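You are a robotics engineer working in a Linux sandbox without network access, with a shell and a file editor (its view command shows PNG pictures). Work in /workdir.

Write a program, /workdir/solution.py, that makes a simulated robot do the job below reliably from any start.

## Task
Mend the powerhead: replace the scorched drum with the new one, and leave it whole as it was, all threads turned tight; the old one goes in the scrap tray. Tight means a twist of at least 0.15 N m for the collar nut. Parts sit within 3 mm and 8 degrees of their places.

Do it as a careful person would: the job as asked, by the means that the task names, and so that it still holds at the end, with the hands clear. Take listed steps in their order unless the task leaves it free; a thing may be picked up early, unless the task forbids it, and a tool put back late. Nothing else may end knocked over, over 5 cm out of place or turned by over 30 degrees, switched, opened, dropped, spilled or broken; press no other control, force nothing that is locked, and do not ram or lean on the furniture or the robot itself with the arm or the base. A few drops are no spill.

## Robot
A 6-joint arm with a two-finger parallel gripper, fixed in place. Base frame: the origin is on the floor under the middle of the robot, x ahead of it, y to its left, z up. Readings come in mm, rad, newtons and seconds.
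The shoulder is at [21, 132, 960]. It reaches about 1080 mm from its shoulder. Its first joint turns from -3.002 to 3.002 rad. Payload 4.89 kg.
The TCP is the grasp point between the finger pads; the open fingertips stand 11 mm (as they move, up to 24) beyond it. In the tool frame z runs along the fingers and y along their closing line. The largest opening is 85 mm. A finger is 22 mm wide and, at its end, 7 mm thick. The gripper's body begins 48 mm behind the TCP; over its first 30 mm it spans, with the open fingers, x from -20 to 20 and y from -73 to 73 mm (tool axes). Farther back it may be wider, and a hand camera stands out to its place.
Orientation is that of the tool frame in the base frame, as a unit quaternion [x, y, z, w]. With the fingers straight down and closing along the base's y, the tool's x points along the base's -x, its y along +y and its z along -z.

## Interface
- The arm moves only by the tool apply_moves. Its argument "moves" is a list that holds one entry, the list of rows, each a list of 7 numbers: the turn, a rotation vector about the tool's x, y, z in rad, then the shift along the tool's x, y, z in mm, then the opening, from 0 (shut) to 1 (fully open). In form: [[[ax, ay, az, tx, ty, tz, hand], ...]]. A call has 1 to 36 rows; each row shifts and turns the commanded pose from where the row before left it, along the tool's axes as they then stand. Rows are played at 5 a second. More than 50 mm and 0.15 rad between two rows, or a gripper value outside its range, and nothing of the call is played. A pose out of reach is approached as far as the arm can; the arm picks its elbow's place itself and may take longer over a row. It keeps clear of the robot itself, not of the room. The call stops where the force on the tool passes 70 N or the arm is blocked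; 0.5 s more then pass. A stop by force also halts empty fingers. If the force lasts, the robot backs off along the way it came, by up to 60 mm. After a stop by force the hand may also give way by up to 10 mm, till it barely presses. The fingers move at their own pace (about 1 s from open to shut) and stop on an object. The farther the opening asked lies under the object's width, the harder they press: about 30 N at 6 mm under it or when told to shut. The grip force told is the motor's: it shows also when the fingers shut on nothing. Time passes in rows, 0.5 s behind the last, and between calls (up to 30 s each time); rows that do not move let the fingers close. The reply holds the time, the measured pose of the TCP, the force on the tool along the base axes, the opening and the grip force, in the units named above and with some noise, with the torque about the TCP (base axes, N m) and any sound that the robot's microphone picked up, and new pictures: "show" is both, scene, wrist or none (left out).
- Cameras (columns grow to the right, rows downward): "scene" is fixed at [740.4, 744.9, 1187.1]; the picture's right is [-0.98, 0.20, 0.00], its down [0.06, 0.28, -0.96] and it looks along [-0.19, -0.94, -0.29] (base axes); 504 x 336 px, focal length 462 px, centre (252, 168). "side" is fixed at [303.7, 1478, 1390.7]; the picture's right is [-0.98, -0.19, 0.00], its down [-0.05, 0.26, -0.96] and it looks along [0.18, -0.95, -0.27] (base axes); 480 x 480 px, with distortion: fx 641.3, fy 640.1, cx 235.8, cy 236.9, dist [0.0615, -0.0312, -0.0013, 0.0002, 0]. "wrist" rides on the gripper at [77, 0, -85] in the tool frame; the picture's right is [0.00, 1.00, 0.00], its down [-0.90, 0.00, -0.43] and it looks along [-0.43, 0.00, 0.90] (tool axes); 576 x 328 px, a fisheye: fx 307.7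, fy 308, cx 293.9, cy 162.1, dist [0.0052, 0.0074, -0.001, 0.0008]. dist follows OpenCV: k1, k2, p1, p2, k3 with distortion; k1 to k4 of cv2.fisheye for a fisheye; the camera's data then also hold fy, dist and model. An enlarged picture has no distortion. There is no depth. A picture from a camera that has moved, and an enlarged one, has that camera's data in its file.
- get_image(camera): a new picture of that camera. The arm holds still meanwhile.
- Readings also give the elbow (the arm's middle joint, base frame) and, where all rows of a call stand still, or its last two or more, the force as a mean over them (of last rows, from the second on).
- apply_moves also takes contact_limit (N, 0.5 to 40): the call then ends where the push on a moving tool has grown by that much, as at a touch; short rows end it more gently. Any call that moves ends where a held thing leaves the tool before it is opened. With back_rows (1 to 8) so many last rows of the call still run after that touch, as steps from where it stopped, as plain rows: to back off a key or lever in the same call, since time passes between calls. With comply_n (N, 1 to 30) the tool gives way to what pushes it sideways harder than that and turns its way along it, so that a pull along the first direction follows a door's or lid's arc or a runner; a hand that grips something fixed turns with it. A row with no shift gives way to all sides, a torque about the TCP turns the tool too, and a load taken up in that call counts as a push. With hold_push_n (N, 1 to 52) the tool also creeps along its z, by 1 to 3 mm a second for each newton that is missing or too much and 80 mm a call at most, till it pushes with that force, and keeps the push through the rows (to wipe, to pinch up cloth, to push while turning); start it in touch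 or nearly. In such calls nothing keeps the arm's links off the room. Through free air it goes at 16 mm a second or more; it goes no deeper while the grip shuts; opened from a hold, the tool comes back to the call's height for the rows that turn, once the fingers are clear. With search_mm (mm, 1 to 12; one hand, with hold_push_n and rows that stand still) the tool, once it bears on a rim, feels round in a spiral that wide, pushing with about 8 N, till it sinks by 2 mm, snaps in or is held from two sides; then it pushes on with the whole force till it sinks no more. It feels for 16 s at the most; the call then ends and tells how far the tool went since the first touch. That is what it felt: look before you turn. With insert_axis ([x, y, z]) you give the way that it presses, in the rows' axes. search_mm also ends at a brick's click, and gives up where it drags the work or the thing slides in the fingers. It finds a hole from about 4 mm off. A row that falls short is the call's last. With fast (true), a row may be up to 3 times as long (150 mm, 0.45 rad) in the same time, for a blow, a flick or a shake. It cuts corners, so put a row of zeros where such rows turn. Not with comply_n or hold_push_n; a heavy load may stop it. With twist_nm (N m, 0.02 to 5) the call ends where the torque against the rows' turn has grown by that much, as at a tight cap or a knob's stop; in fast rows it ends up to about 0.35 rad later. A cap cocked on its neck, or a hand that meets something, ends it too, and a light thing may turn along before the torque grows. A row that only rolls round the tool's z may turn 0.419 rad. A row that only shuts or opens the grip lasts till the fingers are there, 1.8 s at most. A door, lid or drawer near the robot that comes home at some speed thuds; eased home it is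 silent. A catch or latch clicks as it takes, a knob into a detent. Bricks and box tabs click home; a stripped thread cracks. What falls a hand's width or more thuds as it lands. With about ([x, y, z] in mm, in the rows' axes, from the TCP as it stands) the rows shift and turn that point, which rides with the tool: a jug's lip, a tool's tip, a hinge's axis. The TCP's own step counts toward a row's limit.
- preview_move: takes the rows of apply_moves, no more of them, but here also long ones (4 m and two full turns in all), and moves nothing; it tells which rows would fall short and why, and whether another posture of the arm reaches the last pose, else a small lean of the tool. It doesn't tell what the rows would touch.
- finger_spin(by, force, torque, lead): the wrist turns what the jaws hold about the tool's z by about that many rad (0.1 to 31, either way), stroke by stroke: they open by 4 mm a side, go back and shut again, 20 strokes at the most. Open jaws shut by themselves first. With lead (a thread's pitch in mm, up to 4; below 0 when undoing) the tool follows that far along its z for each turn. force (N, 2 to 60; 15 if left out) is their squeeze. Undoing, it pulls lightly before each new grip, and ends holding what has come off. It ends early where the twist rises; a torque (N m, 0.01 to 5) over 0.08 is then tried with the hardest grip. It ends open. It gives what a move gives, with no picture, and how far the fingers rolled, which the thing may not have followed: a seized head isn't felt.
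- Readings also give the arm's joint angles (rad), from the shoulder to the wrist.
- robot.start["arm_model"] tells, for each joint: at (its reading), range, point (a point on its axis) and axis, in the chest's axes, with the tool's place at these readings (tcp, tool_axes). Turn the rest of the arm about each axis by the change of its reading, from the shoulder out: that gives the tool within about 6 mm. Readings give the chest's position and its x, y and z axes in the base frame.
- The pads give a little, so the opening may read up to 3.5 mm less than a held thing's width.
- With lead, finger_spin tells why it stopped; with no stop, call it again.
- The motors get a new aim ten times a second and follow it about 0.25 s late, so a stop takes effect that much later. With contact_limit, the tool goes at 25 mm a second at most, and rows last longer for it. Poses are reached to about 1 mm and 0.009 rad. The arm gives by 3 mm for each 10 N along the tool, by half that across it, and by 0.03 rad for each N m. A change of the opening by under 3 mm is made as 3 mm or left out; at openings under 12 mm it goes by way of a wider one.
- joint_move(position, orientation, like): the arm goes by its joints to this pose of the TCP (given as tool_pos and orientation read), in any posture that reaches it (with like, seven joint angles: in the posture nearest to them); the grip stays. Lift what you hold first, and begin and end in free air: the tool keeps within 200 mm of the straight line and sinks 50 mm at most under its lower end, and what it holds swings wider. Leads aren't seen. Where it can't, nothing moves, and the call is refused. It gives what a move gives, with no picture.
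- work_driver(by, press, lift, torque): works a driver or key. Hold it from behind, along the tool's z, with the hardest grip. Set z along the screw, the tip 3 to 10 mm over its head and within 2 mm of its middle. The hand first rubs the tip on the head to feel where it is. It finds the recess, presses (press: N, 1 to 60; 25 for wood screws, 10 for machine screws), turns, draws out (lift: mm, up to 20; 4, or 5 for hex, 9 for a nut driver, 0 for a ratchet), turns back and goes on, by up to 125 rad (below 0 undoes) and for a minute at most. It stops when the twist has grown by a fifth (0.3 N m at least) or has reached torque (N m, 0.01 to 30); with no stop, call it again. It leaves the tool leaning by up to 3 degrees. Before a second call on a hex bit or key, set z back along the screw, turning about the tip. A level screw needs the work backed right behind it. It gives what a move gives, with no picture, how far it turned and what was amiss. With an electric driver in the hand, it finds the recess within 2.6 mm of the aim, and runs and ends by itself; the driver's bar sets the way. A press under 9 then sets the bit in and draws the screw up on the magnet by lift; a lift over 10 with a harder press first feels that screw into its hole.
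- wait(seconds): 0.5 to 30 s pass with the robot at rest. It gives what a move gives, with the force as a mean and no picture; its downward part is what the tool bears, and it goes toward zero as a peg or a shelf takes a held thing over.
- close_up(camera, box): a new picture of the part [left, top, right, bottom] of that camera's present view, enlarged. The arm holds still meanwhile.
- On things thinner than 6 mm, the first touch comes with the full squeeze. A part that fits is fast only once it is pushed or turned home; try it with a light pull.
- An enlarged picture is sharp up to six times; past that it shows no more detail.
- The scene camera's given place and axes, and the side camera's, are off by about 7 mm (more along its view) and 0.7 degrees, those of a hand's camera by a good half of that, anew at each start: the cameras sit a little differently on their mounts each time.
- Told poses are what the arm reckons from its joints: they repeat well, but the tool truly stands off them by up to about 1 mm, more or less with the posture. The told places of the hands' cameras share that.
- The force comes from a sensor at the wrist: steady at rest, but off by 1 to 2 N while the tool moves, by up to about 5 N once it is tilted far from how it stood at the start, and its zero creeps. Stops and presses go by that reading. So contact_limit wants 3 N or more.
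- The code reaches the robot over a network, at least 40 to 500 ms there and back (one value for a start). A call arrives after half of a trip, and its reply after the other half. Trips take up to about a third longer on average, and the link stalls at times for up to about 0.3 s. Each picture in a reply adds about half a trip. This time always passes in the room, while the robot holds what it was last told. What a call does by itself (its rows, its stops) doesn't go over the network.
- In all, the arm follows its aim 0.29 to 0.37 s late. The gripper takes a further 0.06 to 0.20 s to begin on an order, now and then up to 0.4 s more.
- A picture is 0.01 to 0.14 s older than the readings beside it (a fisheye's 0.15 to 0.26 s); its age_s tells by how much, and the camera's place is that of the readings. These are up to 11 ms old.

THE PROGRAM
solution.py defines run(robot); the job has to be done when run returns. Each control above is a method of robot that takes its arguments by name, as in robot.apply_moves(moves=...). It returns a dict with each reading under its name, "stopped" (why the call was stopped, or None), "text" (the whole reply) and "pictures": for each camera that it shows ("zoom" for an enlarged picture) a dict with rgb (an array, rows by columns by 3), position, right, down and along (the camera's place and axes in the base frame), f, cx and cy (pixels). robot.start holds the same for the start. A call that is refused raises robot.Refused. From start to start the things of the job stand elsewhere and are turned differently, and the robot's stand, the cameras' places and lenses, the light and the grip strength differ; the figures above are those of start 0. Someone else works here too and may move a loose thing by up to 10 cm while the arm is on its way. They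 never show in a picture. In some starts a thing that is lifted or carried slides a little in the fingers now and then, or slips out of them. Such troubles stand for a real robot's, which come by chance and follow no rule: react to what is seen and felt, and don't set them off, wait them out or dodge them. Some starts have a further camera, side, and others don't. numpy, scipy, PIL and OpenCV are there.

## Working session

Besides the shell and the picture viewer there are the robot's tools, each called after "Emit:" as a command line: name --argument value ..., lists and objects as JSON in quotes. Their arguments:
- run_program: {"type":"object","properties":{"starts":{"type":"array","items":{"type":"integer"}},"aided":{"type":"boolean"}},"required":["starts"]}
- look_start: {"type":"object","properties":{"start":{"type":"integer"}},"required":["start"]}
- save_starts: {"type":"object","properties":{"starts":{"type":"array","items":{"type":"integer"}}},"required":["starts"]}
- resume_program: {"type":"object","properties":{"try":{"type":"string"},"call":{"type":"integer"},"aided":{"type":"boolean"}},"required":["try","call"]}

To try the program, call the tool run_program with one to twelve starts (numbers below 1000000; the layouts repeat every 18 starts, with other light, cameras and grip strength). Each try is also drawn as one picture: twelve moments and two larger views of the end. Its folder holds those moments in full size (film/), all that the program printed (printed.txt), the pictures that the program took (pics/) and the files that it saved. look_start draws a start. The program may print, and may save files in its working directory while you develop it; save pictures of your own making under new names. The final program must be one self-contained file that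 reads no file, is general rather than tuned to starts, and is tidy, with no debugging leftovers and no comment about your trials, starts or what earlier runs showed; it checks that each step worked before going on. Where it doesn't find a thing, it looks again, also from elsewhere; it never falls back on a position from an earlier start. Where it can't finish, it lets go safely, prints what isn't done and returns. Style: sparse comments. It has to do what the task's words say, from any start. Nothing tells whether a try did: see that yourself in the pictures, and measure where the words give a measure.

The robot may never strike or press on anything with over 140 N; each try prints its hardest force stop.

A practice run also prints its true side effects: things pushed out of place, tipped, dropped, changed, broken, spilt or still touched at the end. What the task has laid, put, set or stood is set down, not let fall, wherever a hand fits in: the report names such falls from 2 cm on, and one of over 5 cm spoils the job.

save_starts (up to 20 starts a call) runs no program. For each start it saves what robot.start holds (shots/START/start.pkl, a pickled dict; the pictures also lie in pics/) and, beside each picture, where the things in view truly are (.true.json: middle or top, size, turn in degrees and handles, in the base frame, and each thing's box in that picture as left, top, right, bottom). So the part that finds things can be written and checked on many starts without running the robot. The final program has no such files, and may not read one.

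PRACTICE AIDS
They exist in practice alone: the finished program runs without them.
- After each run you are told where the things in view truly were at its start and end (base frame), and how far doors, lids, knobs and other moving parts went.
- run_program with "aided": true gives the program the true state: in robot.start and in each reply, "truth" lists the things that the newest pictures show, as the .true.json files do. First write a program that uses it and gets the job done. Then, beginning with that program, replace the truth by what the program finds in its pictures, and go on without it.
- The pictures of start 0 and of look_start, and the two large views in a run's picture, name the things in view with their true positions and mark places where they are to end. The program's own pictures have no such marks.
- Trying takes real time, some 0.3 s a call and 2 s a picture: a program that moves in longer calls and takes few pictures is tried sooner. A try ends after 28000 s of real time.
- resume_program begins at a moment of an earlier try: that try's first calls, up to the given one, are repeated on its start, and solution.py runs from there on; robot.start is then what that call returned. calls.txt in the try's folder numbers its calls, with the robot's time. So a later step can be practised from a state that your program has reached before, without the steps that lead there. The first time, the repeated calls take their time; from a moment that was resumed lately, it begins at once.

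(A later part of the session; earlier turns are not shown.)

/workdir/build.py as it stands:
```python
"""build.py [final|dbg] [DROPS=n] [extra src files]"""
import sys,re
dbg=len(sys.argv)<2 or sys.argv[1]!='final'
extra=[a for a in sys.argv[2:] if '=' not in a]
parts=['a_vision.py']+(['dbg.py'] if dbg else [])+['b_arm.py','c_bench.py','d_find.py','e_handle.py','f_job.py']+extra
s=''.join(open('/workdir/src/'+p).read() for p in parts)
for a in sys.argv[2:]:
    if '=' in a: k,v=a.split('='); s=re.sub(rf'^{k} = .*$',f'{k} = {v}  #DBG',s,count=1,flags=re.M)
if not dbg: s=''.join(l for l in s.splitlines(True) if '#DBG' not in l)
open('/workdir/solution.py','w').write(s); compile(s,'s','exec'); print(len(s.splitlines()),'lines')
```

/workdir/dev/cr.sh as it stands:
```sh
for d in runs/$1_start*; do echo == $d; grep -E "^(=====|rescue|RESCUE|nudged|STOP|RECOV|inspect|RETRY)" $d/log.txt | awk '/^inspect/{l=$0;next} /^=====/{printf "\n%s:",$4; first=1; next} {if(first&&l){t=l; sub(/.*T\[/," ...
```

Emit:
run_program --starts '[41,45,47,50]' --aided true

```text
start 41: the program ran to its end; ended at 1499 s after 628 calls; force stops 0; side effects: none; picture: runs/035_start41/film.png
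truly, at the start (base frame, mm): new drum middle [793.0, -188.0, 734.0], turned 53.0 degrees; clutch cover middle [551.0, -488.0, 846.0], turned -135.0 degrees; collar nut middle [529.0, -510.0, 859.0], turned -135.0 degrees; collar nut middle [495.0, -544.0, 859.0], turned -135.0 degrees; scorched drum middle [584.0, -456.0, 821.0], turned -135.0 degrees; scrap tray top [806.0, -360.0, 724.0], turned -135.0 degrees
truly, at the end (base frame, mm): new drum middle [793.0, -188.0, 734.0], turned 53.0 degrees; rim sprocket middle [392.0, -657.0, 734.0], turned -135.0 degrees; cup washer middle [564.0, -499.0, 808.0], turned 60.0 degrees; clutch cover middle [208.0, -867.0, 740.0], turned -135.0 degrees; retaining collar middle [355.0, -701.0, 735.0], turned 48.0 degrees; collar nut middle [314.0, -662.0, 736.0], turned 166.0 degrees; collar nut middle [277.0, -724.0, 726.0], turned 164.0 degrees; scorched drum middle [584.0, -455.0, 822.0], turned 161.0 degrees; scrap tray top [806.0, -360.0, 724.0], turned -135.0 degrees; clutch parts board middle [373.0, -642.0, 729.0], turned -134.0 degrees; clutch leaflet middle [807.0, -619.0, 853.0], turned -133.0 degrees

start 45: the program ran to its end; ended at 2590 s after 1127 calls; force stops 0; side effects: none; picture: runs/035_start45/film.png
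truly, at the start (base frame, mm): new drum middle [860.0, -193.0, 734.0], turned 83.0 degrees; rim sprocket middle [689.0, -421.0, 829.0], turned -135.0 degrees; clutch cover middle [657.0, -453.0, 846.0], turned -135.0 degrees; collar nut middle [635.0, -475.0, 859.0], turned -135.0 degrees; collar nut middle [601.0, -509.0, 859.0], turned -135.0 degrees; scorched drum middle [689.0, -421.0, 821.0], turned -135.0 degrees; scrap tray top [912.0, -325.0, 724.0], turned -135.0 degrees
truly, at the end (base frame, mm): new drum middle [860.0, -193.0, 734.0], turned 83.0 degrees; rim sprocket middle [497.0, -622.0, 734.0], turned 105.0 degrees; cup washer middle [670.0, -464.0, 808.0], turned -124.0 degrees; clutch cover middle [314.0, -832.0, 740.0], turned -135.0 degrees; retaining collar middle [460.0, -667.0, 735.0], turned 8.0 degrees; collar nut middle [420.0, -628.0, 736.0], turned 165.0 degrees; collar nut middle [383.0, -689.0, 726.0], turned 165.0 degrees; scorched drum middle [690.0, -420.0, 821.0], turned -168.0 degrees; scrap tray top [912.0, -325.0, 724.0], turned -135.0 degrees; clutch parts board middle [480.0, -607.0, 729.0], turned -134.0 degrees; clutch leaflet middle [912.0, -600.0, 853.0], turned -139.0 degrees

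start 47: the program ran to its end; ended at 1180 s after 463 calls; force stops 0; side effects: none; picture: runs/035_start47/film.png
truly, at the start (base frame, mm): new drum middle [855.0, -196.0, 734.0], turned 97.0 degrees; rim sprocket middle [690.0, -420.0, 829.0], turned -135.0 degrees; clutch cover middle [657.0, -453.0, 846.0], turned -135.0 degrees; collar nut middle [635.0, -475.0, 859.0], turned -135.0 degrees; collar nut middle [601.0, -509.0, 859.0], turned -135.0 degrees; scorched drum middle [690.0, -420.0, 821.0], turned -135.0 degrees; scrap tray top [912.0, -325.0, 724.0], turned -135.0 degrees
truly, at the end (base frame, mm): new drum middle [855.0, -196.0, 734.0], turned 97.0 degrees; rim sprocket middle [678.0, -464.0, 821.0], turned 174.0 degrees; cup washer middle [677.0, -468.0, 808.0], turned -104.0 degrees; clutch cover middle [317.0, -831.0, 740.0], turned -135.0 degrees; retaining collar middle [655.0, -450.0, 810.0], turned -136.0 degrees; collar nut middle [424.0, -627.0, 736.0], turned 165.0 degrees; collar nut middle [385.0, -687.0, 726.0], turned 164.0 degrees; scorched drum middle [690.0, -420.0, 821.0], turned -149.0 degrees; scrap tray top [912.0, -325.0, 724.0], turned -135.0 degrees; clutch leaflet middle [806.0, -669.0, 853.0], turned -125.0 degrees; clutch parts board middle [481.0, -608.0, 729.0], turned -135.0 degrees; scrap tray middle [912.0, -325.0, 734.0], turned -135.0 degrees

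start 50: the program ran to its end; ended at 4518 s after 2070 calls; force stops 0; side effects: none; picture: runs/035_start50/film.png
truly, at the start (base frame, mm): new drum middle [823.0, -89.0, 734.0], turned -39.0 degrees; clutch cover middle [622.0, -347.0, 846.0], turned -135.0 degrees; collar nut middle [600.0, -369.0, 859.0], turned -135.0 degrees; collar nut middle [566.0, -403.0, 859.0], turned -135.0 degrees; scorched drum middle [654.0, -315.0, 821.0], turned -135.0 degrees; scrap tray top [877.0, -219.0, 724.0], turned -135.0 degrees
truly, at the end (base frame, mm): new drum middle [823.0, -89.0, 734.0], turned -39.0 degrees; rim sprocket middle [464.0, -516.0, 734.0], turned -15.0 degrees; cup washer middle [635.0, -358.0, 808.0], turned -128.0 degrees; clutch cover middle [179.0, -723.0, 740.0], turned -137.0 degrees; retaining collar middle [426.0, -560.0, 735.0], turned -149.0 degrees; collar nut middle [390.0, -522.0, 736.0], turned 164.0 degrees; collar nut middle [347.0, -580.0, 726.0], turned 164.0 degrees; scorched drum middle [654.0, -314.0, 821.0], turned 168.0 degrees; scrap tray top [877.0, -219.0, 724.0], turned -135.0 degrees; clutch parts board middle [446.0, -502.0, 729.0], turned -135.0 degrees; clutch leaflet middle [765.0, -571.0, 853.0], turned -132.0 degrees
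```

```bash
cd /workdir; bash dev/cr.sh 035
```

```text
== runs/035_start41

collar: [36.1 26.4 90.3] t180 drag' drag drag drag grip75 retry RECOVERED
collar: [43.2 2.3 90.3] t180 grip0 RECOVERED
collar: [42.4 14.4 90.3] t180 drag' grip0 RECOVERED
washer: [46. 5.2 96.3] t39 grip45 RECOVERED
washer: [43.1 25. 88.3] t0 drag' drag' drag drag drag' drag' drag' drag' drag' drag' drag' drag STOP the cup washer could not be picked up
sprocket: [ 42.4 15.8 109.3] t1 RECOVERED
sprocket: [ 40.3 22.1 103.3] t26 drag drag drag grip-15 RECOVERED
== runs/035_start45

collar: [40.9 17.7 90.3] t0 drag' drag drag' drag' drag drag drag grip14 RECOVERED
collar: [47.2 -1.4 90.3] t180 drag drag drag grip0 RECOVERED
collar: [43.7 26.2 93.3] t90 drag drag drag drag drag grip-90 RECOVERED
washer: [40.8 26.2 88.3] t0 drag' drag' drag' drag' drag' drag' drag' drag' drag' drag drag' drag' STOP the cup washer could not be picked up
sprocket: [ 40.8 23.4 103.3] t26 drag grip-15 RECOVERED
sprocket: [ 40.8 21.9 103.3] t27 drag grip-15 RECOVERED
== runs/035_start47

collar: [47.3 5.9 89.9] t0 drag' drag' STOP the retaining collar lies where the fingers cannot get at it
washer: [43. 24.3 87.9] t0 drag' drag' drag drag drag drag drag drag' drag drag drag drag STOP the cup washer could not be picked up
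sprocket: [ 40.2 21.5 102.9] t46 drag drag drag drag drag drag drag drag drag drag drag drag STOP the rim sprocket could not be picked up
== runs/035_start50

collar: [40.8 13.2 93. ] t90 drag drag drag drag grip-90 RECOVERED
collar: [35.8 26.6 90. ] t0 drag' drag' drag' drag' drag grip0 RECOVERED
collar: [48. -5.1 90. ] t0 drag drag grip14 RECOVERED
washer: [44.4 15.4 95. ] t30 drag' drag' drag' drag drag' drag' drag' drag' drag' drag' drag' drag' STOP the cup washer could not be picked up
sprocket: [ 43. 8.3 109. ] t1 RECOVERED
sprocket: [ 41.5 15.3 102. ] t34 drag grip-75 RECOVERED
```

```bash
cd /workdir && awk '/===== crevice ret/,/STOP/' runs/035_start47/log.txt | grep -v "^  \[" | cut -c1-200 | sed 's/ z\[.*//;s/retaining collar//' ; awk '/===== crevice rim/,/STOP/' runs/035_start47/log.txt | grep -E "^(nudge|insp)" | cut -c1-160 | sed 's/ z\[.*//;s/rim sprocket//' | head -14; grep -h "^nudged" runs/035*/log.txt | grep stopped | sed 's/.*stopped/stopped/' | cut -c1-130 | sed 's/row [0-9]*/row/' | sort | uniq -c | sort -rn | head -5
```

```text
===== crevice  0.05
inspect  32 at [44.7  2.1 90.2] s=1.09 c=0.98 [47.1  6.5 90. ] tilt 1 T[47.3  5.9 89.9] y-162 t0
no grip 
nudge [ 45.1   9.9 119.8] [ 40.9 -37.9 119.8] [-14.96   0.    -0.     0.  ] from [ 45.4  10.  120. ] [0.4 0.4 1. ]
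nudged to [ 45.5   0.6 120.5] [-14.01  -0.65   0.31   0.  ] [ 0.8 -0.9  1.5] stopped in row 10: the force on the tool changed by as much as was asked; the commanded pose now lies on the row's line, as
inspect  35 at [47.4 -0.1 90.2] s=1.19 c=0.99 [47.   4.7 89.9] tilt 1 T[47.3  4.5 89.9] y-162 t0
no grip 
nudge [ 44.2  15.3 119.8] [ 40.  -32.5 119.8] [150.04   0.    -0.     0.  ] from [ 43.9  15.3 119.9] [ 0.3 -0.4  1. ]
nudged to [ 44.6   8.1 120.1] [150.57   0.06   0.22  -0.  ] [ 0.9 -1.2  1.4] stopped in row 8: the force on the tool changed by as much as was asked; the commanded pose now lies on the row's line, as 
inspect  38 at [47.4 -0.3 90.2] s=0.98 c=0.99 [47.4  1.9 90. ] tilt 2 T[48.   1.  89.9] y-161 t0
no grip 
STOP the  lies where the fingers cannot get at it
inspect  81 at [ 44.3  12.4 105.2] s=0.82 c=0.89 [ 39.9  22.  102.3] tilt 45 T[ 40.2  21.5 102.9] y-144 t46
nudge [ 39.9  22.  141.9] [ 26.8  31.1 141.9] [-14.96   0.    -0.     0.  ] from [ 39.9  21.8 134.5] [0.2 0.5 1. ]
nudged to [ 29.5  31.1 136. ] [-14.59  -0.2    0.26   0.  ] [-5.2 -2.4  7.6] 
inspect  84 at [32.6 28.4 99.7] s=0.85 c=0.93 [ 36.4  22.6 101.6] tilt 39 T[ 36.7  22.2 101.9] y-161 t39
nudge [ 36.4  22.6 140.1] [ 33.   29.8 140.1] [-14.96   0.    -0.     0.  ] from [ 36.7  22.8 135. ] [ 0.2 -0.1  0.8]
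nudged to [ 34.1  29.9 134. ] [-14.93  -0.1    0.13   0.  ] [-2.9 -0.7  5.1] 
inspect  87 at [34.8 27.7 99.7] s=0.87 c=0.93 [ 36.3  22.6 101.5] tilt 39 T[ 36.7  22.2 101.9] y-163 t39
nudge [ 36.3  22.6 140. ] [ 34.3  30.3 140. ] [15.04  0.   -0.    0.  ] from [ 36.7  22.8 138.5] [0.2 0.3 0.8]
nudged to [ 34.3  30.  135.1] [15.06  0.02 -0.11  0.  ] [0.2 0.9 1.4] 
inspect  90 at [34.9 27.7 99.7] s=0.89 c=0.93 [ 39.5  22.8 101.1] tilt 37 T[ 39.5  22.2 101.9] y-165 t37
nudge [ 39.5  22.8 139.3] [ 41.6  30.5 139.3] [45.04  0.   -0.    0.  ] from [ 39.5  23.  139.3] [0.4 0.7 1.2]
nudged to [ 42.   30.4 134.1] [44.92 -0.04  0.11  0.  ] [-0.5  0.8  1.7] 
inspect  93 at [41.3 28.1 99.7] s=0.88 c=0.93 [ 39.3  22.5 101.2] tilt 36 T[ 39.5  22.2 100.9] y-166 t36
nudge [ 39.3  22.5 139.1] [ 41.3  30.3 139.1] [75.04  0.   -0.    0.  ] from [ 39.6  23.2 137.3] [ 0.4 -0.1  0.7]
     25 stopped in row: the force on the tool changed by as much as was asked; the commanded pose now lies on the row's line, as far alo
     20 stopped in row: the force on the tool changed by as much as was asked; the commanded pose now lies on the row's line, as far al
```

```bash
cd /workdir && python3 build.py final && wc solution.py && grep -n "DBG\|dbg" solution.py | head; python3 -m pyflakes solution.py 2>&1 | head; awk 'length>120' solution.py | wc -l; grep -c "#" solution.py
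```

```text
1726 lines
 1726  9727 80966 solution.py
python3.13: No module named pyflakes
44
22
```

```bash
cd /workdir && sed -n 1,420p solution.py
```

```text
"""Replace the scorched clutch drum of the powerhead. Lengths are in mm, angles in rad."""
from dataclasses import dataclass
from functools import lru_cache
from itertools import islice, product

import cv2
import numpy as np
from scipy.ndimage import maximum_filter, maximum_filter1d, minimum_filter
from scipy.optimize import least_squares, minimize
from scipy.spatial.transform import Rotation as Rot

UP = np.array([0., 0., 1.])
SIXTH = np.pi / 3
CHANCE = 0.2  # how well an edge matches clutter


class Trouble(Exception):
    """A step did not work."""


class Retry(Trouble):
    """A step did not work, but can be begun again."""


class Slipped(Retry):
    """The held part left the fingers."""


def turn(angle):
    c, s = np.cos(angle), np.sin(angle)
    return np.array([[c, -s, 0], [s, c, 0], [0, 0, 1.]])


def nearest(angle, to, period=2 * np.pi):
    return to + (angle - to + period / 2) % period - period / 2


def apart(a, b):
    return float(np.hypot(a[0] - b[0], a[1] - b[1]))


def level(point, z):
    return np.array([point[0], point[1], z], float)


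def fan(middle, half, step):
    n = int(np.ceil(half / step))
    return middle + np.arange(-n, n + 1) * step


def circle(diameter, sides=24, at=(0, 0)):
    a = (np.arange(sides) + 0.5) * 2 * np.pi / sides
    return diameter / 2 * np.column_stack([np.cos(a), np.sin(a)]) + at


def hexagon(flats):
    return circle(flats * 2 / np.sqrt(3), 6)


def oblong(length, width, at=(0, 0)):
    return np.array([[1, 1], [-1, 1], [-1, -1], [1, -1]]) * [length / 2, width / 2] + at


# ---------------------------------------------------------------- seeing

class View:
    """A picture with its camera, corrected by the measured error of the mount."""

    def __init__(self, pic, mount=np.zeros(6)):
        self.pic = pic
        axes = np.array([pic['right'], pic['down'], pic['along']], float)
        self.pos = np.asarray(pic['position'], float) + mount[:3] @ axes
        self.axes = Rot.from_rotvec(mount[3:]).as_matrix() @ axes

    def pixel(self, points):
        pic = self.pic
        x, y, z = np.moveaxis((points - self.pos) @ self.axes.T, -1, 0)
        if pic.get('model') == 'fisheye':
            r = np.hypot(x, y) + 1e-9
            t = np.arctan2(r, z)
            k = t * np.polyval([*pic['dist'][::-1], 1], t * t) / r
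        else:
            k = 1 / np.maximum(z, 1e-3)
        return np.stack([pic['cx'] + pic['f'] * k * x, pic['cy'] + pic.get('fy', pic['f']) * k * y], -1)

    def shows(self, points):
        q = self.pixel(points)
        return bool((q > 4).all() and (q < np.array(self.pic['rgb'].shape[1::-1]) - 4).all())

    def colours(self, points):
        rgb = self.pic['rgb']
        x, y = np.moveaxis(np.clip(self.pixel(points), 0, np.array(rgb.shape[1::-1]) - 1).astype(int), -1, 0)
        return rgb[y, x].astype(float)

    def plan(self, centre, half, res):
        """The level plane round centre as seen from straight above, at res pixels a mm."""
        n = int(round(half * res))
        steps = np.arange(-n, n + 1) / res
        grid = np.stack([*np.meshgrid(steps, steps), np.zeros((2 * n + 1,) * 2)], -1)
        q = (self.pixel(grid + centre) - 0.5).astype(np.float32)
        rgb = self.pic['rgb'].astype(np.float32)
        density = min(np.linalg.norm(q[n, n + 1] - q[n, n]), 12)
        if density > 1.3:
            rgb = cv2.GaussianBlur(rgb, (0, 0), 0.45 * density)
        image = cv2.remap(rgb, q[..., 0], q[..., 1], cv2.INTER_LINEAR, borderMode=cv2.BORDER_REPLICATE)
        return image, ((q > 0) & (q < np.array(rgb.shape[1::-1]) - 1)).all(-1)


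def rim(corners, z=0., facing=False, spacing=0.2):
    """An outline: edge points as x, y, z, outward heading, and whether they show only on the camera's side."""
    sides = []
    for p, q in zip(corners, np.roll(corners, -1, 0)):
        n = max(round(np.linalg.norm(q - p) / spacing), 1)
        rest = np.tile([z, np.arctan2(p[0] - q[0], q[1] - p[1]), facing], (n, 1))
        sides.append(np.column_stack([p + (q - p) * (np.arange(n)[:, None] + 0.5) / n, rest]))
    return np.vstack(sides)


def ring(diameter, z=0., facing=False):
    return rim(circle(diameter, int(diameter * 16)), z, facing)


def join(*outlines):
    return np.vstack(outlines)


def heading(angles):
    return np.column_stack([np.cos(angles), np.sin(angles), np.zeros(len(angles))])


def edge_field(image, seen):
    """Edge directions as doubled-angle vectors, about 1 long on every clear edge."""
    soft = cv2.GaussianBlur(np.sqrt(image + 8), (0, 0), 1.2)
    gx, gy = cv2.Sobel(soft, -1, 1, 0) / 8, cv2.Sobel(soft, -1, 0, 1) / 8
    xx, yy, xy = (gx * gx).sum(-1), (gy * gy).sum(-1), (gx * gy).sum(-1)
    size = np.sqrt(xx + yy) + 1e-6
    weight = seen / (size * np.hypot(cv2.dilate(size, np.ones((7, 7), np.uint8)), 0.06))
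    return np.dstack([(xx - yy) * weight, 2 * xy * weight]).astype(np.float32)


def without_lines(field, length):
    """Fade out the straight edges that run on for more than length pixels."""
    lines, half = 0, length // 2
    for x, y, _ in heading(np.arange(0, np.pi, np.pi / 48)):
        end = np.rint([half * x, half * y]).astype(int)
        stroke = cv2.line(np.zeros((2 * half + 1,) * 2, np.uint8), half - end, half + end, 1)
        lines = np.maximum(lines, cv2.morphologyEx(field @ np.float32([y * y - x * x, -2 * x * y]), cv2.MORPH_OPEN, stroke))
    return field * (1 - lines / (np.linalg.norm(field, axis=-1) + 1e-6))[..., None]


def sketch(points, tangents, eye):
    """Where edge points fall on the level plane through the origin, their doubled-angle normals, and their length."""
    a, b = (p[:, :2] - (eye - p)[:, :2] * (p[:, 2] / (eye - p)[:, 2])[:, None] for p in (points, points + 0.1 * tangents))
    run = (b - a) @ [1, 1j] + 1e-9
    normals = -run * run / abs(run) / abs(run).sum()
    return a, np.column_stack([normals.real, normals.imag]), 10 * abs(run).sum()


def stencil(outline, yaw, eye):
    points, outward = outline[:, :3] @ turn(yaw).T, heading(outline[:, 3] + yaw)
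    sight = eye - points
    keep = (outline[:, 4] == 0) | ((sight * outward).sum(1) > 0.2 * np.hypot(sight[:, 0], sight[:, 1]))
    return sketch(points[keep], np.cross(UP, outward[keep]), eye)[:2]


def kernel(xy, vectors, n):
    out = np.zeros((2 * n + 1, 2 * n + 1, 2), np.float32)
    cell, frac = np.divmod(xy + n, 1)
    cell = cell.astype(int)
    for dx, dy in ((0, 0), (0, 1), (1, 0), (1, 1)):
        share = np.abs((1 - dx - frac[:, 0]) * (1 - dy - frac[:, 1]))
        np.add.at(out, (cell[:, 1] + dy, cell[:, 0] + dx), vectors * share[:, None])
    return out


def vertex(a, b, c):
    return float(np.clip(0.5 * (a - c) / min(a - 2 * b + c, -1e-9), -1, 1))


@dataclass
class Fit:
    pos: np.ndarray
    yaw: float
    score: float


def best(fits):
    return max(fits, key=lambda fit: fit.score)


def match(view, outline, centre, span, res, yaws=(0.,)):
    """Where, within span of centre and at its height, the outline lies best on the picture's edges."""
    stencils = [stencil(outline, yaw, view.pos - centre) for yaw in yaws]
    n, m = int(max(np.abs(xy).max() for xy, _ in stencils) * res) + 2, int(span * res) + 1
    field = edge_field(*view.plan(centre, (n + m) / res, res))
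    maps = np.array([cv2.matchTemplate(field, kernel(xy * res, normals, n), cv2.TM_CCORR) for xy, normals in stencils])
    inner = maps[:, 1:-1, 1:-1]
    k, j, i = np.add(np.unravel_index(inner.argmax(), inner.shape), (0, 1, 1))
    shift = np.array([i - m + vertex(*maps[k, j, i - 1:i + 2]), j - m + vertex(*maps[k, j - 1:j + 2, i]), 0])
    yaw = yaws[k]
    if 0 < k < len(yaws) - 1:
        yaw += vertex(*maps[k - 1:k + 2, j - 1:j + 2, i - 1:i + 2].max((1, 2))) * (yaws[1] - yaws[0])
    return Fit(centre + shift / res, float(yaw), float(maps[k, j, i]))


def measure(view, outline, centre, span, yaw=0., slack=0., res=6.):
    """A coarse match, then a fine one; the yaw is sought within slack."""
    size = np.abs(outline[:, :2]).max()
    step = min(0.1, 3 / res / size * 2)
    fit = match(view, outline, centre, span, res / 3, fan(yaw, slack, step))
    return match(view, outline, fit.pos, 5 / res, res, fan(fit.yaw, step if slack else 0, step / 4))


def along_sight(view, points, z):
    away = points - view.pos
    return view.pos + away * (z - view.pos[2]) / away[..., 2:]


def biggest_patch(view, tone, centre, half, res):
    """Middle and area of the largest patch of a colour on the level plane round centre."""
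    image, seen = view.plan(centre, half, res)
    mask = cv2.morphologyEx((tone(*np.moveaxis(image, -1, 0)) & seen).astype(np.uint8), cv2.MORPH_OPEN, np.ones((3, 3)))
    count, _, stats, middles = cv2.connectedComponentsWithStats(mask)
    if count == 1:
        return centre, 0.
    k = 1 + stats[1:, cv2.CC_STAT_AREA].argmax()
    return centre + np.append((middles[k] - len(mask) // 2) / res, 0), stats[k, cv2.CC_STAT_AREA] / res ** 2


def red(r, g, b):
    return (r > 1.9 * g + 10) & (r > 1.7 * b + 10)


def green(r, g, b):
    return (g > 1.08 * r + 2) & (g > b + 2)


def tinted(rgb, tint):
    """Which colours have about that tint: the logarithms of red and of blue over green."""
    logs = np.log(rgb + 10)
    return np.linalg.norm(logs[..., ::2] - logs[..., 1:2] - tint, axis=-1) < 0.2 + 0.1 * np.hypot(*tint)


def changes(earlier, view, centre, radius, tint, res=0.8):
    """Spots of about that radius and tint that no earlier view from the same place shows, the plainest first."""
    def soft(image):
        return cv2.GaussianBlur(np.sqrt(image + 8), (0, 0), 1.2)

    image, seen = view.plan(centre, 230, res)
    new, near, mask = soft(image), np.ones((3, 3)), seen & tinted(image, tint)
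    for old in (soft(other.plan(centre, 230, res)[0]) for other in earlier):
        old *= np.median(new[seen] / old[seen], axis=0)
        mask &= np.maximum(new - cv2.dilate(old, near), cv2.erode(old, near) - new).max(-1) > 0.7
    share = cv2.GaussianBlur(mask.astype(np.float32), (0, 0), 0.6 * radius * res)
    rows, columns = np.nonzero((share > 0.1) & (share == maximum_filter(share, int(3 * radius * res))))
    return [centre + (np.array([columns[k], rows[k], len(mask) // 2]) - len(mask) // 2) / res
            for k in np.argsort(-share[rows, columns])]


class Shape:
    """Upright prisms (corners, top, bottom): the solid ones less the hollow ones."""

    def __init__(self, solid, hollow):
        self.solid, self.hollow = solid, hollow
        self.cloud = join(*(rim(corners, z, spacing=16) for corners, *ends in solid for z in ends))[:, :3]
        self.middle = (self.cloud.min(0) + self.cloud.max(0)) / 2
        self.size = np.linalg.norm(self.cloud - self.middle, axis=1).max()
        self.faces = [[(rim(c, spacing=1e9), top, bottom) for c, top, bottom in prisms] for prisms in (solid, hollow)]
        grid = np.array(list(product(*np.linspace(self.cloud.min(0), self.cloud.max(0), 16)[1:-1].T)))
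        self.inside = grid[self.holds(grid, 0.5)] - self.middle
        spacing, edges = self.size / 16, []
        for corners, top, bottom in solid + hollow:
            for z in sorted({z for _, *ends in solid + hollow for z in ends if bottom <= z <= top}):
                loop = rim(corners, z, spacing=spacing)
                out = heading(loop[:, 3])
                real = sum(self.holds(loop[:, :3] + a * out + b * UP) for a in (-0.1, 0.1) for b in (-0.1, 0.1)) % 2 == 1
                step = np.linalg.norm(corners - np.roll(corners, 1, 0), axis=1).sum() / len(loop)
                edges.append(np.hstack([loop[:, :3], step * np.cross(UP, out), 0 * out, 0 * out])[real])
            outs = heading(rim(corners, spacing=1e9)[:, 3])
            for corner, a, b in zip(corners, outs, np.roll(outs, 1, 0)):
                line = np.array([level(corner, z) for z in np.arange(bottom + spacing / 2, top, spacing)]).reshape(-1, 3)
                line = line[self.holds(line - 0.1 * (a + b)) != self.holds(line + 0.1 * (a + b))]
                smooth = a @ b > 0.9
                edges.append(np.hstack([line, np.tile([*(spacing * UP), *(a * smooth), *(b * smooth)], (len(line), 1))]))
        self.edges = np.vstack(edges)

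    def turned(self, axes):
        return (self.cloud - self.middle) @ axes.T

    def holds(self, points, margin=0.):
        def within(prisms, margin):
            inside = np.zeros(points.shape[:-1], bool)
            for sides, top, bottom in prisms:
                out = heading(sides[:, 3])
                between = (points[..., 2] < top - margin) & (points[..., 2] > bottom + margin)
                inside[between] |= (points[between] @ out.T < (sides[:, :3] * out).sum(1) - margin).all(-1)
            return inside

        return within(self.faces[0], margin) & ~within(self.faces[1], -margin)

    def showing(self, axes, eye):
        """Points and tangents of the edges seen from eye, about the middle of the turned shape."""
        eye = eye @ axes + self.middle
        points, tangents, a, b = np.split(self.edges, 4, axis=1)
        sight = eye - points
        sight /= np.linalg.norm(sight, axis=1)[:, None]
        keep = (a * sight).sum(1) * (b * sight).sum(1) <= 0
        rays = points[keep] + np.geomspace(0.03, 1.8, 14)[:, None, None] * self.size * sight[keep]
        keep[keep] = ~self.holds(rays, 0.05).any(0)
        return (points[keep] - self.middle) @ axes.T, tangents[keep] @ axes.T


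def locate(views, shape, centre, span, attitudes, things):
    """Score, middle and axes of the shape, however it lies among the things, from several views."""
    res = 14 / shape.size
    n, m = 30, int(1.7 * span * res)
    fields = {k: [edge_field(*view.plan(centre, (n + m) / res, k * res)) for view in views] for k in (1, 2, 4)}
    fields[1] = [without_lines(field, 36) for field in fields[1]]
    eyes = [view.pos - centre for view in views]
    across = fan(0, span, 1 / res)
    grid = np.stack(np.meshgrid(across, across, fan(0, 0.7 * span, 1.5 / res)), -1)
    ground = things.floors(centre + grid[:, :, 0].reshape(-1, 3)).reshape(grid.shape[:2]) - centre[2]
    over_lowest, over_highest = (grid[..., 2] - spread(ground, 29)[..., None] for spread in (minimum_filter, maximum_filter))
    cells = [np.clip(np.rint((along_sight(view, centre + grid, centre[2]) - centre)[..., :2] * res) + m, 0, 2 * m).astype(int)
             @ [1, 2 * m + 1] for view in views]

    def guess(axes):
        drop, total = -shape.turned(axes)[:, 2].min(), 0
        rests = (over_lowest > drop - 3 / res) & (over_highest < drop + 1.5 / res)
        if not rests.any():
            return -np.inf, np.zeros(3), axes
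        for eye, field, cell in zip(eyes, fields[1], cells):
            xy, normals, length = sketch(*shape.showing(axes, eye), eye)
            total += (cv2.matchTemplate(field, kernel(xy * res, normals, n), cv2.TM_CCORR).ravel()[cell[rests]] - CHANCE) * length
        return total.max(), grid[rests][total.argmax()], axes

    def polish(offset, axes, k):
        edges = [shape.showing(axes, eye - offset) for eye in eyes]

        def cost(x):
            twist, total = Rot.from_rotvec(x[3:] / shape.size).as_matrix().T, 0
            for (points, tangents), eye, field in zip(edges, eyes, fields[k]):
                xy, normals, length = sketch(points @ twist + offset + x[:3], tangents @ twist, eye)
                cell = (xy * k * res + len(field) // 2).astype(np.float32)
                total -= ((cv2.remap(field, cell[None], None, cv2.INTER_LINEAR)[0] * normals).sum() - CHANCE) * length
            return total / len(views) / (2 * np.pi * shape.size)

        simplex = np.vstack([np.zeros(6), np.eye(6)]) * 2 / (k * res)
        found = minimize(cost, simplex[0], method='Nelder-Mead', options=dict(initial_simplex=simplex, xatol=0.05, fatol=1e-3))
        offset, axes = offset + found.x[:3], Rot.from_rotvec(found.x[3:] / shape.size).as_matrix() @ axes
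        cloud = centre + offset + shape.turned(axes)
        return -found.fun - 2 * things.sunk(cloud, 0.22 * shape.size), offset, axes

    def pick(guesses, count):
        ranked = sorted(guesses, key=lambda guess: -guess[0])
        kinds = {np.digitize(g[2][2, 2], (-0.98, -0.5, 0.5, 0.98)): g for g in ranked[::-1]}
        return ranked[:count] + [g for g in kinds.values() if g[0] < ranked[count - 1][0]]

    guesses = list(map(guess, attitudes))
    for count, k in ((16, 1), (8, 2), (3, 4), (1, 4)):
        guesses = [polish(offset, axes, k) for _, offset, axes in pick(guesses, count)]
    score, offset, axes = pick(guesses, 1)[0]
    return score, centre + offset, axes

# ---------------------------------------------------------------- moving

FULL_OPEN = 85.
NO_LEAN = np.zeros(3)


def tool_axes(yaw, lean=NO_LEAN):
    """Fingers down and the camera's side towards yaw, then tipped by the rotation vector lean."""
    return Rot.from_rotvec(lean).as_matrix() @ turn(yaw) @ np.diag([1., -1., -1.])


def yaw_and_lean(axes):
    hinge = np.cross(-UP, axes[:, 2])
    lean = hinge * np.arctan2(np.linalg.norm(hinge), -axes[2, 2]) / max(np.linalg.norm(hinge), 1e-9)
    x = Rot.from_rotvec(-lean).apply(axes[:, 0])
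    return np.arctan2(x[1], x[0]), lean


def tip_length(opening):
    return float(np.interp(opening, [0, 20, 30, 40, 55, 70, 85], [23.8, 24.1, 23.5, 22.4, 19.8, 16, 11]))


def ribbon(*corners):
    """Points on a strip along corners, each given as half the strip's width and a place in the other two axes."""
    lines = [np.linspace(a, b, int(np.linalg.norm(np.subtract(a, b)) / 7) + 2)[:-1] for a, b in zip(corners, corners[1:])]
    return np.array([(across, *place) for half, *place in join(*lines, corners[-1])
                     for across in np.linspace(-half, half, int(half / 3.7) + 2)])


WRIST = join(
    [(*xy, z) for z, size in ((-96, 72), (-108, 76), (-125, 76), (-150, 76), (-190, 80), (-240, 120)) for xy in circle(size, 20)],
    ribbon((19, -38, -80), (19, -20, -48), (19, 20, -48), (19, 38, -80)),
    ribbon((5, 40, -110), (14, 62, -92), (14, 87, -78), (14, 98, -103))[:, [1, 0, 2]],
    ribbon((18, -31, -78), (18, -55, -78), (18, -55, -120))[:, [1, 0, 2]])


@lru_cache(64)
def hand_cloud(*openings):
    """Points on the hand's surface, in the tool's axes."""
    fingers = [ribbon((11, half, tip - 28), (11, half, tip), (11, half + 7, tip), (11, half + 7.5, tip - 5.5), (7, half + 10, tip - 5.5),
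                      (7, half + 10, tip - 13), (11, half + 12, tip - 25), (17, half + 14, tip - 36), (17, half + 31, tip - 40),
                      (18, 62 + 0.26 * half, -55), (18, 56 + 0.3 * half, -80))
               for half, tip in ((opening / 2, tip_length(opening)) for opening in openings)]
    return join(WRIST, *fingers, *(finger * [1, -1, 1] for finger in fingers))


class Arm:
    """A pose is seven numbers: the TCP, the yaw (not wrapped) and the lean."""

    def __init__(self, robot):
        self.robot = robot
        self.read(robot.start)
        self.aim = self.pose.copy()
        self.opening = FULL_OPEN
        self.mount = np.zeros(6)
        self.lens = robot.start['pictures']['wrist']
```

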